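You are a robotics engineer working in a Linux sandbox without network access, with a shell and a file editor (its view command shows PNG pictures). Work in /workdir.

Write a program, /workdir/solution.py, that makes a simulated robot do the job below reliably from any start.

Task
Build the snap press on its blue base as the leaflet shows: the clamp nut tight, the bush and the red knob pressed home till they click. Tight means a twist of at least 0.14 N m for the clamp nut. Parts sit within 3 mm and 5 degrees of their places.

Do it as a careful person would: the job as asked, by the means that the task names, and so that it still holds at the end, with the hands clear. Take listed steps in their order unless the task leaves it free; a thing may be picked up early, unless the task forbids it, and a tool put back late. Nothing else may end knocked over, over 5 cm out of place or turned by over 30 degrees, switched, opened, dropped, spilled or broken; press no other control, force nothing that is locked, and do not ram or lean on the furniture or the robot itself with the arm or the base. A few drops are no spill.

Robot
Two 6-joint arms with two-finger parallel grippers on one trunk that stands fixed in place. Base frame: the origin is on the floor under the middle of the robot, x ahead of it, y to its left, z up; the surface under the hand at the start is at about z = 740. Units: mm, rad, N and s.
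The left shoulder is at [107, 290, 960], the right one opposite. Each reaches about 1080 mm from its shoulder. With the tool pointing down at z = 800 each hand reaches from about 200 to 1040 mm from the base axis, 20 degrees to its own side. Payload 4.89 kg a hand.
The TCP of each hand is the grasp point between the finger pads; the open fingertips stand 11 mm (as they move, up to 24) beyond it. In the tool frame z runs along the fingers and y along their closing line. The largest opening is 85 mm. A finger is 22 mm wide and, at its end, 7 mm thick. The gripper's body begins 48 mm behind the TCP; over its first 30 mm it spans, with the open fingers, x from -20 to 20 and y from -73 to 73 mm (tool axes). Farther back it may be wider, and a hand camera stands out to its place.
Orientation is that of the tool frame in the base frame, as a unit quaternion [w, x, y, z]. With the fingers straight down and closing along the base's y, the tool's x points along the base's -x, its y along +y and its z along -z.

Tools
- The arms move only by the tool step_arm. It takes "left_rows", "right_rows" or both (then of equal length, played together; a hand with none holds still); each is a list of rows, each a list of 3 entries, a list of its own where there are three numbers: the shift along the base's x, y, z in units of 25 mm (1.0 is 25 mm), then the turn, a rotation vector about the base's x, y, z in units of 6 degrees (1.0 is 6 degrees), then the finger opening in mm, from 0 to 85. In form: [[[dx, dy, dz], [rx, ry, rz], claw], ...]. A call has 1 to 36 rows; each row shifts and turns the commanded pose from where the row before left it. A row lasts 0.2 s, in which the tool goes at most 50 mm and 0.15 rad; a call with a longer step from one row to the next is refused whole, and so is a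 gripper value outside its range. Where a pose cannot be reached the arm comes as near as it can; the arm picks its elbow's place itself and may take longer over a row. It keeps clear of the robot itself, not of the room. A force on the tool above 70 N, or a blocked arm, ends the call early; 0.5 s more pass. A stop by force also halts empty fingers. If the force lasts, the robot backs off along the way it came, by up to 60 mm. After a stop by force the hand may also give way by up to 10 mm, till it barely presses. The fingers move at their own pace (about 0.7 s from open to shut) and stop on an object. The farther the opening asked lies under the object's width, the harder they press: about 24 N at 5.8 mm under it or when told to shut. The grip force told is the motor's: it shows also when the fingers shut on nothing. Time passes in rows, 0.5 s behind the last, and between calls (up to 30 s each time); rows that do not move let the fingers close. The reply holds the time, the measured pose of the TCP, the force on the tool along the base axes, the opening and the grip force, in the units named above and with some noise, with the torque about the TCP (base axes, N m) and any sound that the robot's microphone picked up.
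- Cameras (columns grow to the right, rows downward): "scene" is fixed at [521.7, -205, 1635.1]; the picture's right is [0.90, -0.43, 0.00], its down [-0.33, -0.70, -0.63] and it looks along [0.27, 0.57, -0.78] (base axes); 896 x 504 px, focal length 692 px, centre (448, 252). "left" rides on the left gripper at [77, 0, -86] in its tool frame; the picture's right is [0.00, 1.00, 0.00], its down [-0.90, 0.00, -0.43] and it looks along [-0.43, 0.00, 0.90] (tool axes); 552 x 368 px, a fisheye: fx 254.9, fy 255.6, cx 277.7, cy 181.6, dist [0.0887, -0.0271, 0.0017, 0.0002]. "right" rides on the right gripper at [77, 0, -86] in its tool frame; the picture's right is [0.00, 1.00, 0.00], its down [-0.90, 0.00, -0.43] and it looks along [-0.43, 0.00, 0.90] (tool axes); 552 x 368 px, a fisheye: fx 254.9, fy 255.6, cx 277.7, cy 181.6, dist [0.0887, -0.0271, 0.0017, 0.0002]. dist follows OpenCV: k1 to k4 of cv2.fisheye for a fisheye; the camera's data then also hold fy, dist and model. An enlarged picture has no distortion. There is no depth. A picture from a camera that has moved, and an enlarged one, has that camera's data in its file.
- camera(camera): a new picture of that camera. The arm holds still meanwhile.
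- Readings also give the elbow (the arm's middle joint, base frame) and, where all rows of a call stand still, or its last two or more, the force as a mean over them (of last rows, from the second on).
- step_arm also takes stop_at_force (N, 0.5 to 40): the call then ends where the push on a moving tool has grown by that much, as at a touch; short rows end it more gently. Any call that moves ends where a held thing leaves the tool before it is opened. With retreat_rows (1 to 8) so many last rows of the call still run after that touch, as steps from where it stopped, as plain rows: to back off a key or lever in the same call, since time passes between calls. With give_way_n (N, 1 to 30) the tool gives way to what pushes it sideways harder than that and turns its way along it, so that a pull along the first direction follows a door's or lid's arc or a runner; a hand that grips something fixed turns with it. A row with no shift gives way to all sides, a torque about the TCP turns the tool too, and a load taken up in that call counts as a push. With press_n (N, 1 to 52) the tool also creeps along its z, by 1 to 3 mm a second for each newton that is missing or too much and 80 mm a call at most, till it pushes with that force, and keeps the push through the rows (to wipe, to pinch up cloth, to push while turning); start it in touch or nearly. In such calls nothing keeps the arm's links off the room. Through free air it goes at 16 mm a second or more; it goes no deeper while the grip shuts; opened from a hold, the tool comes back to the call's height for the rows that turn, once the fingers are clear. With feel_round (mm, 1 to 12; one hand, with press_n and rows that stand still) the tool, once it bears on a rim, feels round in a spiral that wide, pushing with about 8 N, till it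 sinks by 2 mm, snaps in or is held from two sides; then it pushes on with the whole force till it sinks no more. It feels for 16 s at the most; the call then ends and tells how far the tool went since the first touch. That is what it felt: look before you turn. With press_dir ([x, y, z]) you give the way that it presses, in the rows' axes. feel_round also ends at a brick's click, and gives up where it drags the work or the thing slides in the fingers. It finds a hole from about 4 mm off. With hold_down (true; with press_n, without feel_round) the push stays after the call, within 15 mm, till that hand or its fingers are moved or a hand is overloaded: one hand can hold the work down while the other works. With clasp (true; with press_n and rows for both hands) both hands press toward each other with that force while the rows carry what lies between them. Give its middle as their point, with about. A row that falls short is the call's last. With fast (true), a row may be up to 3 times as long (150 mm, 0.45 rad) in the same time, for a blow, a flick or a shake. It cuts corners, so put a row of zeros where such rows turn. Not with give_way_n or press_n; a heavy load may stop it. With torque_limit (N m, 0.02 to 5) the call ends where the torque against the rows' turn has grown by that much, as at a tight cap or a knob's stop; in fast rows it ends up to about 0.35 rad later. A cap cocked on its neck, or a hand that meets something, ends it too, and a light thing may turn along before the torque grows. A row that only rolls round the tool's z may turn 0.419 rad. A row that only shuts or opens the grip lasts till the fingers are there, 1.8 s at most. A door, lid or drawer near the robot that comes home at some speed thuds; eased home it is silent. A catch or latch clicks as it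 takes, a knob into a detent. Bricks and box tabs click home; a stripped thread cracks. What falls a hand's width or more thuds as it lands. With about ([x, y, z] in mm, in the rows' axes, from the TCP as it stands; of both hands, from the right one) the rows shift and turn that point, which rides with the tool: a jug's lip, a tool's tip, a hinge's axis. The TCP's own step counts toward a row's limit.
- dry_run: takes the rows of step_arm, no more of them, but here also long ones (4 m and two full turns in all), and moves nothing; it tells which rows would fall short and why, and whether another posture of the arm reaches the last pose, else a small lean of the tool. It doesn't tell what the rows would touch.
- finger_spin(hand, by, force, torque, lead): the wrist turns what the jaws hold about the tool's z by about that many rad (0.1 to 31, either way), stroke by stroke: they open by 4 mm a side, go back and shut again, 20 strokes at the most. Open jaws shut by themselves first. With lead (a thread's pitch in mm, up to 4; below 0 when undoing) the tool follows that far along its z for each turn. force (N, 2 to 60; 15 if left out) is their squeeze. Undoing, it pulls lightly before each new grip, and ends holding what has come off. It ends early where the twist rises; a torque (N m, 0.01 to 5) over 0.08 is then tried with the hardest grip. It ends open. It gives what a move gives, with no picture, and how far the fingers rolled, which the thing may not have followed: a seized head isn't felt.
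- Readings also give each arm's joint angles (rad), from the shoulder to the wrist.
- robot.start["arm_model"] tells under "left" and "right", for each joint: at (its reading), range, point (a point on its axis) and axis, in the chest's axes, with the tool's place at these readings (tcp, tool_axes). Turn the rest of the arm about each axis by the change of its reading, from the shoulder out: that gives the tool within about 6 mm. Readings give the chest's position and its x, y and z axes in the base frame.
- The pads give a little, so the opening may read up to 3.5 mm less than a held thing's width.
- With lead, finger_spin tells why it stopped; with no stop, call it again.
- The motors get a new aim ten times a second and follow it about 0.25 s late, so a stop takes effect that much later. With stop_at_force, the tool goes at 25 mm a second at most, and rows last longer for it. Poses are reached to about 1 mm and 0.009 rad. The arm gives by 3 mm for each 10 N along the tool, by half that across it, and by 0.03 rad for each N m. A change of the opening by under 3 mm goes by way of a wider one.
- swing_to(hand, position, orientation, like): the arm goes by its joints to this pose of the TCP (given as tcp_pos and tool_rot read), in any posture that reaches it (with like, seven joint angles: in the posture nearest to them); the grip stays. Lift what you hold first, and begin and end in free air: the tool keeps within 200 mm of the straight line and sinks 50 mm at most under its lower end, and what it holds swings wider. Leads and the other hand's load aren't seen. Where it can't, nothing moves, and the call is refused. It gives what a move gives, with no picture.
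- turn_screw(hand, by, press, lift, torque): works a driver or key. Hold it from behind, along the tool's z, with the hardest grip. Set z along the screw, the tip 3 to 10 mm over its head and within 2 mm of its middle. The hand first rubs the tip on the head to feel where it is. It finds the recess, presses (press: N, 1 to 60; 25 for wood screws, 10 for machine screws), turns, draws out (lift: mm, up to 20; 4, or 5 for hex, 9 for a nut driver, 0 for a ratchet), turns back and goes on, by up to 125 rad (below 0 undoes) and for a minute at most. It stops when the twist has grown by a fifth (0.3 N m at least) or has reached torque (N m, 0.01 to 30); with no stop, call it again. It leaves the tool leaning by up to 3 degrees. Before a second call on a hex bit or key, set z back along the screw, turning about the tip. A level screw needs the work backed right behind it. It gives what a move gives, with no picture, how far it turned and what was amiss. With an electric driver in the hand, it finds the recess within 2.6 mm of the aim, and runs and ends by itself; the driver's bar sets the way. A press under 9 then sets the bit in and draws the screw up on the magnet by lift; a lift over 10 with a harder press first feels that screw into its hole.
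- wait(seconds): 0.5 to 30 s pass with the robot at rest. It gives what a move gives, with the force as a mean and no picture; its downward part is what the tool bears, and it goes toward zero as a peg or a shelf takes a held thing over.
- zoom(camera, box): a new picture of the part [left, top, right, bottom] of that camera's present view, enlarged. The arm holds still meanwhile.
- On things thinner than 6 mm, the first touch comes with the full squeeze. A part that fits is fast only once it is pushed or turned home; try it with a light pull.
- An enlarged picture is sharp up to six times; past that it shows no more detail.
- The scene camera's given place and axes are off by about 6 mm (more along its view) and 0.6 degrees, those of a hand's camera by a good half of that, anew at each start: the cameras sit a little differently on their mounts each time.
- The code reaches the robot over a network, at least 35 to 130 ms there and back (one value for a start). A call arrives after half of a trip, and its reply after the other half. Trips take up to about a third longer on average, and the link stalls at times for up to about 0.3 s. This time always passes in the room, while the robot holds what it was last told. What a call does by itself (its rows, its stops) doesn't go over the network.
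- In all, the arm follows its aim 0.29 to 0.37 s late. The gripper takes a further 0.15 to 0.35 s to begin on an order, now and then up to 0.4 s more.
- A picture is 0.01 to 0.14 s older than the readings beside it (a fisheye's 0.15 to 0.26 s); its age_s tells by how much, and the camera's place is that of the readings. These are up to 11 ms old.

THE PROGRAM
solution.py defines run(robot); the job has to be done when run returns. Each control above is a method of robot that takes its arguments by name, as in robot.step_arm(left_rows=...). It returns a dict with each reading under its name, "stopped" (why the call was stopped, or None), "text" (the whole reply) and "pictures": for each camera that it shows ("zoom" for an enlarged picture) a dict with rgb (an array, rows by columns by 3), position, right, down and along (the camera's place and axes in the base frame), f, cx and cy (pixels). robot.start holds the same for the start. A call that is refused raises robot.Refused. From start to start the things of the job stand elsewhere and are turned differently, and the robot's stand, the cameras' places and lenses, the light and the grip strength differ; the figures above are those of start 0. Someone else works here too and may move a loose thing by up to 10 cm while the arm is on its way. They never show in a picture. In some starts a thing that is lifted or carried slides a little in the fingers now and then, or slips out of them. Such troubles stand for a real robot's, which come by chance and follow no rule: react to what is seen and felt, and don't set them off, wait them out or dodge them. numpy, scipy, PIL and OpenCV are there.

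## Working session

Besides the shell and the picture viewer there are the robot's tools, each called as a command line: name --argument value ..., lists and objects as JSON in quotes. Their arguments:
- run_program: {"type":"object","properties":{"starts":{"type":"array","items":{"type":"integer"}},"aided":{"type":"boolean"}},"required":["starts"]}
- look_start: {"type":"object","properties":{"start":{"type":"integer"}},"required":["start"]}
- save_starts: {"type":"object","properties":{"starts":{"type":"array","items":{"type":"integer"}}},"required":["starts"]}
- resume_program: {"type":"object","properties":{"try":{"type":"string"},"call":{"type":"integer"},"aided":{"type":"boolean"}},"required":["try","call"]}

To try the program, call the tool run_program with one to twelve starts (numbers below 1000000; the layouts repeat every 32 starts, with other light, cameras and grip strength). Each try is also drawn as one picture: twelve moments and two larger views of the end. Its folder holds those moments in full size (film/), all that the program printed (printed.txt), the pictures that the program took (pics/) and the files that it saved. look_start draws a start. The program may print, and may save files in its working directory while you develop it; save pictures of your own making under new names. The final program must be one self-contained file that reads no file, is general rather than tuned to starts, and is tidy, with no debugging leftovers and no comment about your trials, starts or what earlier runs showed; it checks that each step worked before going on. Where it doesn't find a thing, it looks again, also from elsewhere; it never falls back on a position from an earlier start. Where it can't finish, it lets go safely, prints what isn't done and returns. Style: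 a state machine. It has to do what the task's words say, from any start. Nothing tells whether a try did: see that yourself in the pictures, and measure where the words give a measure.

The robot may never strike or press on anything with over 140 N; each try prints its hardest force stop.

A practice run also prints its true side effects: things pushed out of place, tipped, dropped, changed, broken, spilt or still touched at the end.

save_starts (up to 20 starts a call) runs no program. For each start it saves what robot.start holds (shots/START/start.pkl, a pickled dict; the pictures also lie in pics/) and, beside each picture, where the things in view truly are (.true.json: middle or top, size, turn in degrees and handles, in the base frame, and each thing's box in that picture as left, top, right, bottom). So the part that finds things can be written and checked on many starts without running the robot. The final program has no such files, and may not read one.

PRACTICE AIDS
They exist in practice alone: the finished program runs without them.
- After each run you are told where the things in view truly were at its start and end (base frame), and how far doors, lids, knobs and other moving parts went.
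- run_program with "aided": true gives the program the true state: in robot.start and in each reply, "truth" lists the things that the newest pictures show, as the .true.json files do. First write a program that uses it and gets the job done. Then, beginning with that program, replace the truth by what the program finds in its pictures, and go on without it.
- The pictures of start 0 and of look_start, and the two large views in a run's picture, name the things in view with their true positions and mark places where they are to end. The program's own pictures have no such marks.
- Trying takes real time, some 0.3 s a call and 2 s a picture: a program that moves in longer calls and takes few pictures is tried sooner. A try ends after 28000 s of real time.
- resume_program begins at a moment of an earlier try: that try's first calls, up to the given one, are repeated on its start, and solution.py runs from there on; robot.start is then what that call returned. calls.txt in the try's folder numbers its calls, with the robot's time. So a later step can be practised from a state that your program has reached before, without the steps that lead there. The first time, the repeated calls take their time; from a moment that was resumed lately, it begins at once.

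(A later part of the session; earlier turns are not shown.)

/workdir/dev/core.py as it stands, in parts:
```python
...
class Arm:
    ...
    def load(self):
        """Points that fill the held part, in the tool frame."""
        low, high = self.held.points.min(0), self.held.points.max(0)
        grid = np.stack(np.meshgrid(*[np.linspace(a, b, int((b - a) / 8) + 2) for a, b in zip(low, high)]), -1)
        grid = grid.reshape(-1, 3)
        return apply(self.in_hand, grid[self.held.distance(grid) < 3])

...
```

View /workdir/runs/048_start59/film.png

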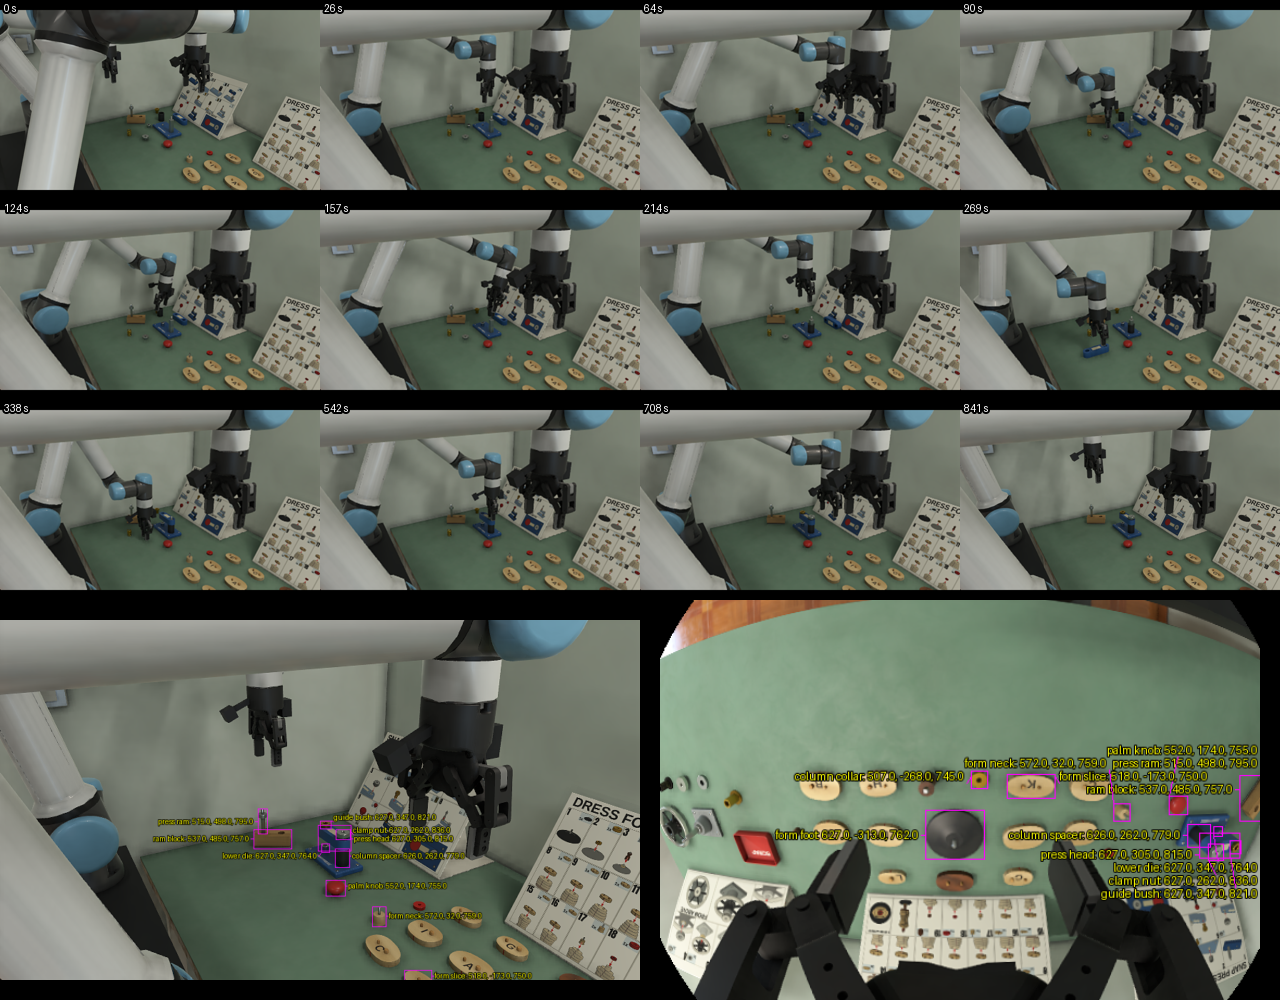

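View /workdir/runs/048_start60/film.png

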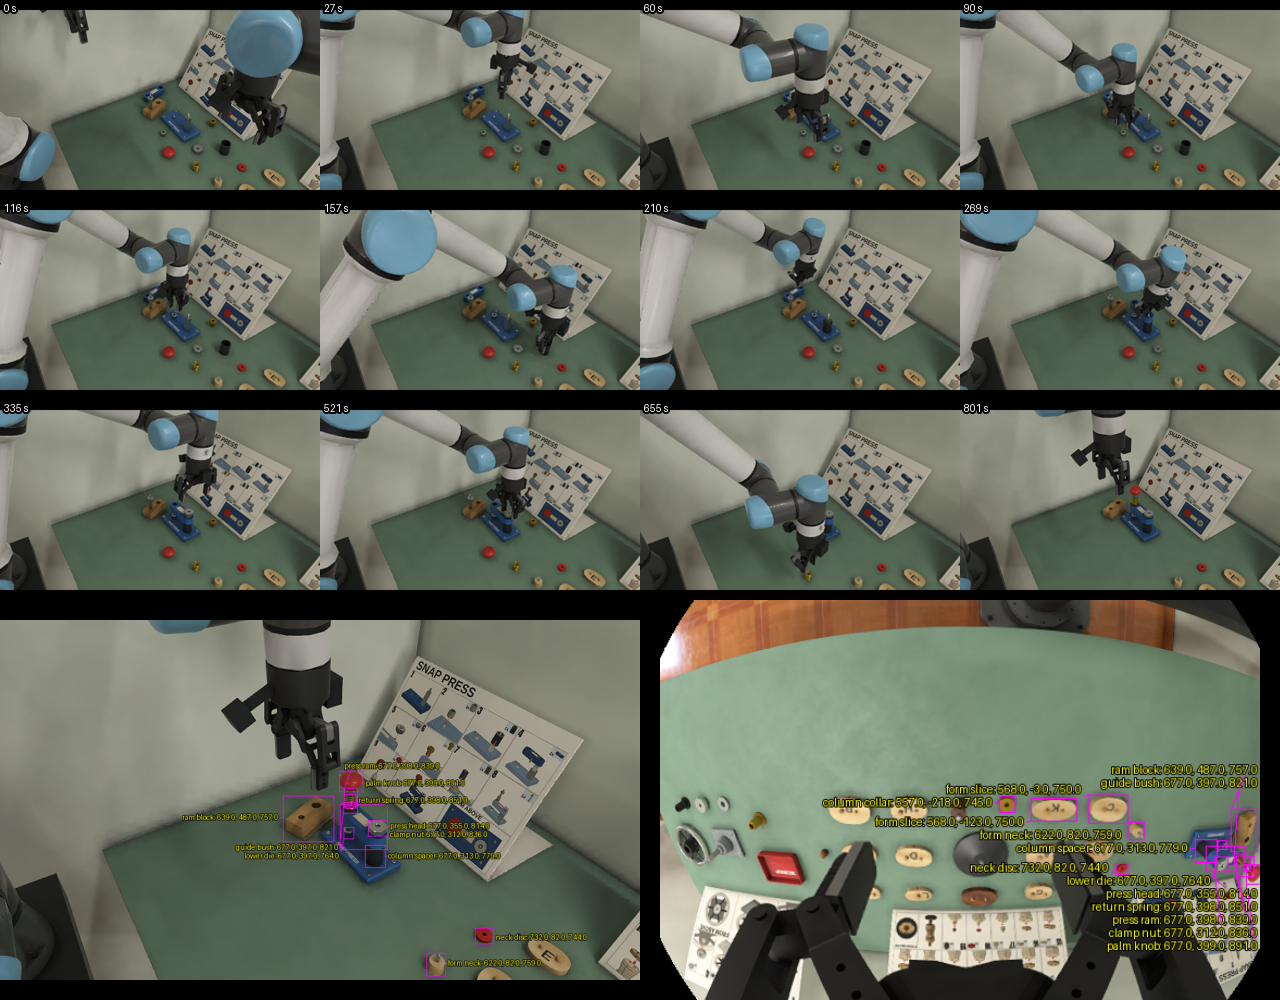

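```bash
cd /workdir && cp solution.py dev/final_048.py; awk '{printf "%s %s %s; ", $1,$2,substr($4,1,4)}' runs/048_start59/calls.txt | cut -c3900-5400; echo; ls runs/048_start59/pics | grep png | tr '\n' ' ' | cut -c700-1700
```

```text
.1 zoom; 256 613.6 step; 257 614.6 step; 258 616.1 step; 259 624.2 step; 260 625.5 step; 261 626.5 step; 262 629.6 step; 263 629.7 zoom; 264 634.3 step; 265 634.3 zoom; 266 643.9 step; 267 644.0 zoom; 268 644.2 came; 269 651.8 step; 270 652.8 step; 271 653.7 step; 272 654.5 step; 273 655.4 step; 274 656.3 step; 275 658.7 step; 276 659.8 step; 277 660.7 step; 278 662.1 step; 279 664.0 step; 280 666.5 step; 281 667.7 wait; 282 669.0 step; 283 670.1 step; 284 673.4 step; 285 673.5 came; 286 675.8 step; 287 675.9 came; 288 678.6 step; 289 678.7 came; 290 681.6 step; 291 681.7 came; 292 684.4 step; 293 684.5 came; 294 687.2 step; 295 687.3 came; 296 689.8 step; 297 689.9 came; 298 693.8 step; 299 693.8 came; 300 697.2 step; 301 697.2 came; 302 702.3 step; 303 702.4 came; 304 707.5 step; 305 707.6 came; 306 711.7 step; 307 711.8 came; 308 715.7 step; 309 715.8 came; 310 719.1 step; 311 719.2 came; 312 724.1 step; 313 724.2 came; 314 724.5 came; 315 726.8 step; 316 726.9 came; 317 727.1 came; 318 729.8 step; 319 729.9 came; 320 730.1 came; 321 733.4 step; 322 733.4 came; 323 733.7 came; 324 736.6 step; 325 736.6 came; 326 737.0 came; 327 739.5 step; 328 739.6 came; 329 739.9 came; 330 742.6 step; 331 742.6 came; 332 743.0 came; 333 746.8 step; 334 746.9 came; 335 747.1 came; 336 750.5 step; 337 750.6 came; 338 750.9 came; 339 756.0 step; 340 756.1 came; 341 756.4 came; 342 761.5 step; 343 761.5 came; 344 761.9 came; 345 766.0 step; 346 766.0 came; 347 766.4 came; 348 770.5 step; 349 

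.png 196_zoom.png 206_zoom.png 208_zoom.png 211_zoom.png 212_left.png 227_zoom.png 235_zoom.png 238_zoom.png 257_zoom.png 259_zoom.png 261_zoom.png 264_zoom.png 266_zoom.png 267_left.png 284_zoom.png 290_zoom.png 295_zoom.png 303_zoom.png 306_zoom.png 308_zoom.png 309_left.png 327_left.png 329_left.png 331_left.png 333_left.png 335_left.png 337_left.png 339_left.png 341_left.png 343_left.png 345_left.png 348_left.png 350_left.png 352_left.png 354_left.png 356_left.png 357_left.png 359_left.png 360_left.png 362_left.png 363_left.png 365_left.png 366_left.png 368_left.png 369_left.png 371_left.png 372_left.png 374_left.png 375_left.png 378_left.png 379_left.png 381_left.png 382_left.png 384_left.png 385_left.png 387_left.png 388_left.png 390_left.png 391_left.png 393_left.png 394_left.png 396_left.png 397_left.png 399_left.png 400_left.png 402_left.png 403_left.png 406_left.png 407_left.png 409_left.png 410_left.png 412_left.png 413_left.png 415_left.png 416_left.png 418_left.png 419_left
```

```bash
cd /workdir && python3 - <<'E'
import cv2,numpy as np,json
p='runs/048_start59/pics/'
ims=[cv2.imread(p+n+'_left.png') for n in ('309','327','329','331')]
cv2.imwrite('/tmp/s59.png',np.vstack([np.hstack(ims[:2]),np.hstack(ims[2:])]))
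for n in ('309','327'): print(json.load(open(p+n+'_left.json')).get('position'))
E
cat dev/slips.py | head -30
```

```text
[404.0, 428.2, 904.7]
[462.5, 355.0, 1016.6]
import sys,re,pickle,numpy as np
for d in sys.argv[1:]:
    log=pickle.load(open(d+'/log.pkl','rb'))
    picks=[(int(m[1]),m[2]) for m in re.finditer(r'\[(\d+) \d+s\] == pick (.*)',open(d+'/trace.txt').read())]
    print(d)
    for n,name in picks:
        i=n+1
        while i<len(log) and not (log[i][0]=='step_arm' and log[i][1]['left_rows'][-1][2]==0): i+=1
        if i+2>=len(log): continue
        out=[]
        for j in (i,i+1,i+2):
            r=log[j][2]
            if 'left_tcp_pos' not in r or log[j][1]['left_rows'][-1][2]!=0: break
            t=[t for t in r.get('truth',[]) if t['name']==name]
            rel='%.0f'%(r['left_tcp_pos'][2]-t[0]['centre'][2]) if t else '?'
            out.append('z%.0f g%.1f f%.0f rel%s%s'%(r['left_tcp_pos'][2],r['left_finger_gap'],r['left_gripper_force'],rel,' '+re.search(r'row \d+',r['text'])[0]+'/%d'%len(log[j][1]['left_rows']) if 'left the tool' in r['text'] else ''))
        print('  ',i,name.split()[-1].ljust(6),' | '.join(out))
```

View /tmp/s59.png

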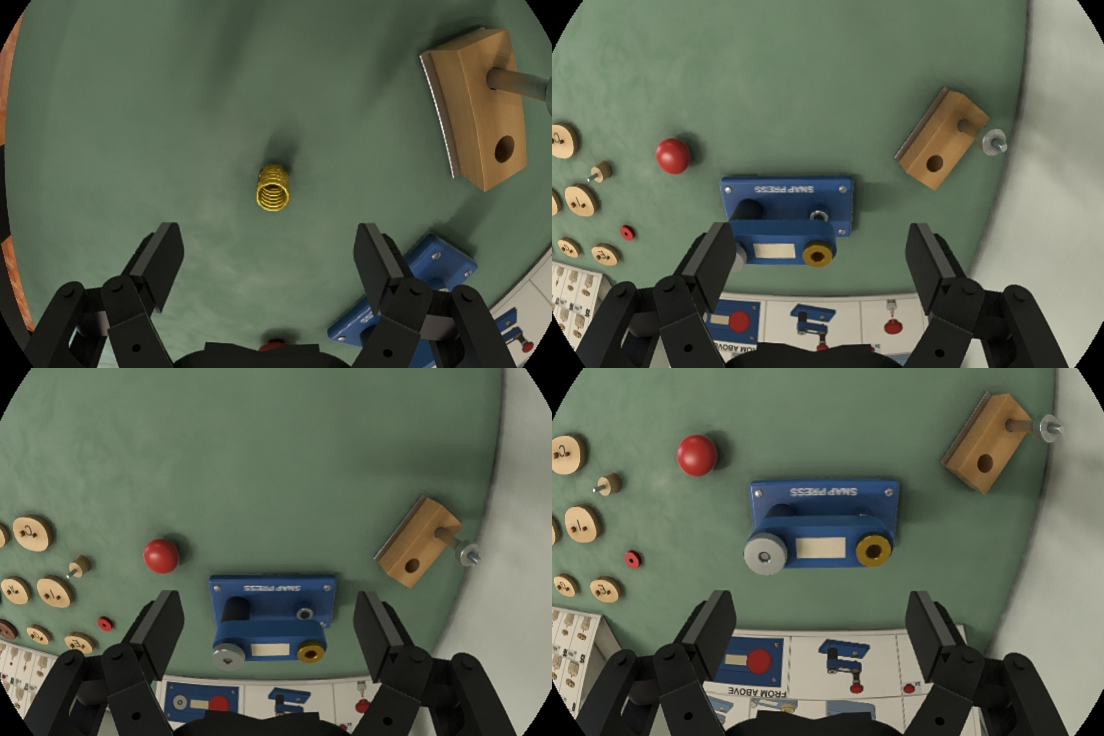

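```bash
cd /workdir && cmp solution.py runs/048_start63/solution.py && echo "solution.py is the version that was tried"; grep -h "setback\|giving" runs/048_start*/printed.txt
```

```text
solution.py is the version that was tried
setback: the lower die left the fingers
setback: the press head left the fingers
setback: the return spring left the fingers
giving up: the return spring is nowhere to be seen
setback: the press ram left the fingers
```

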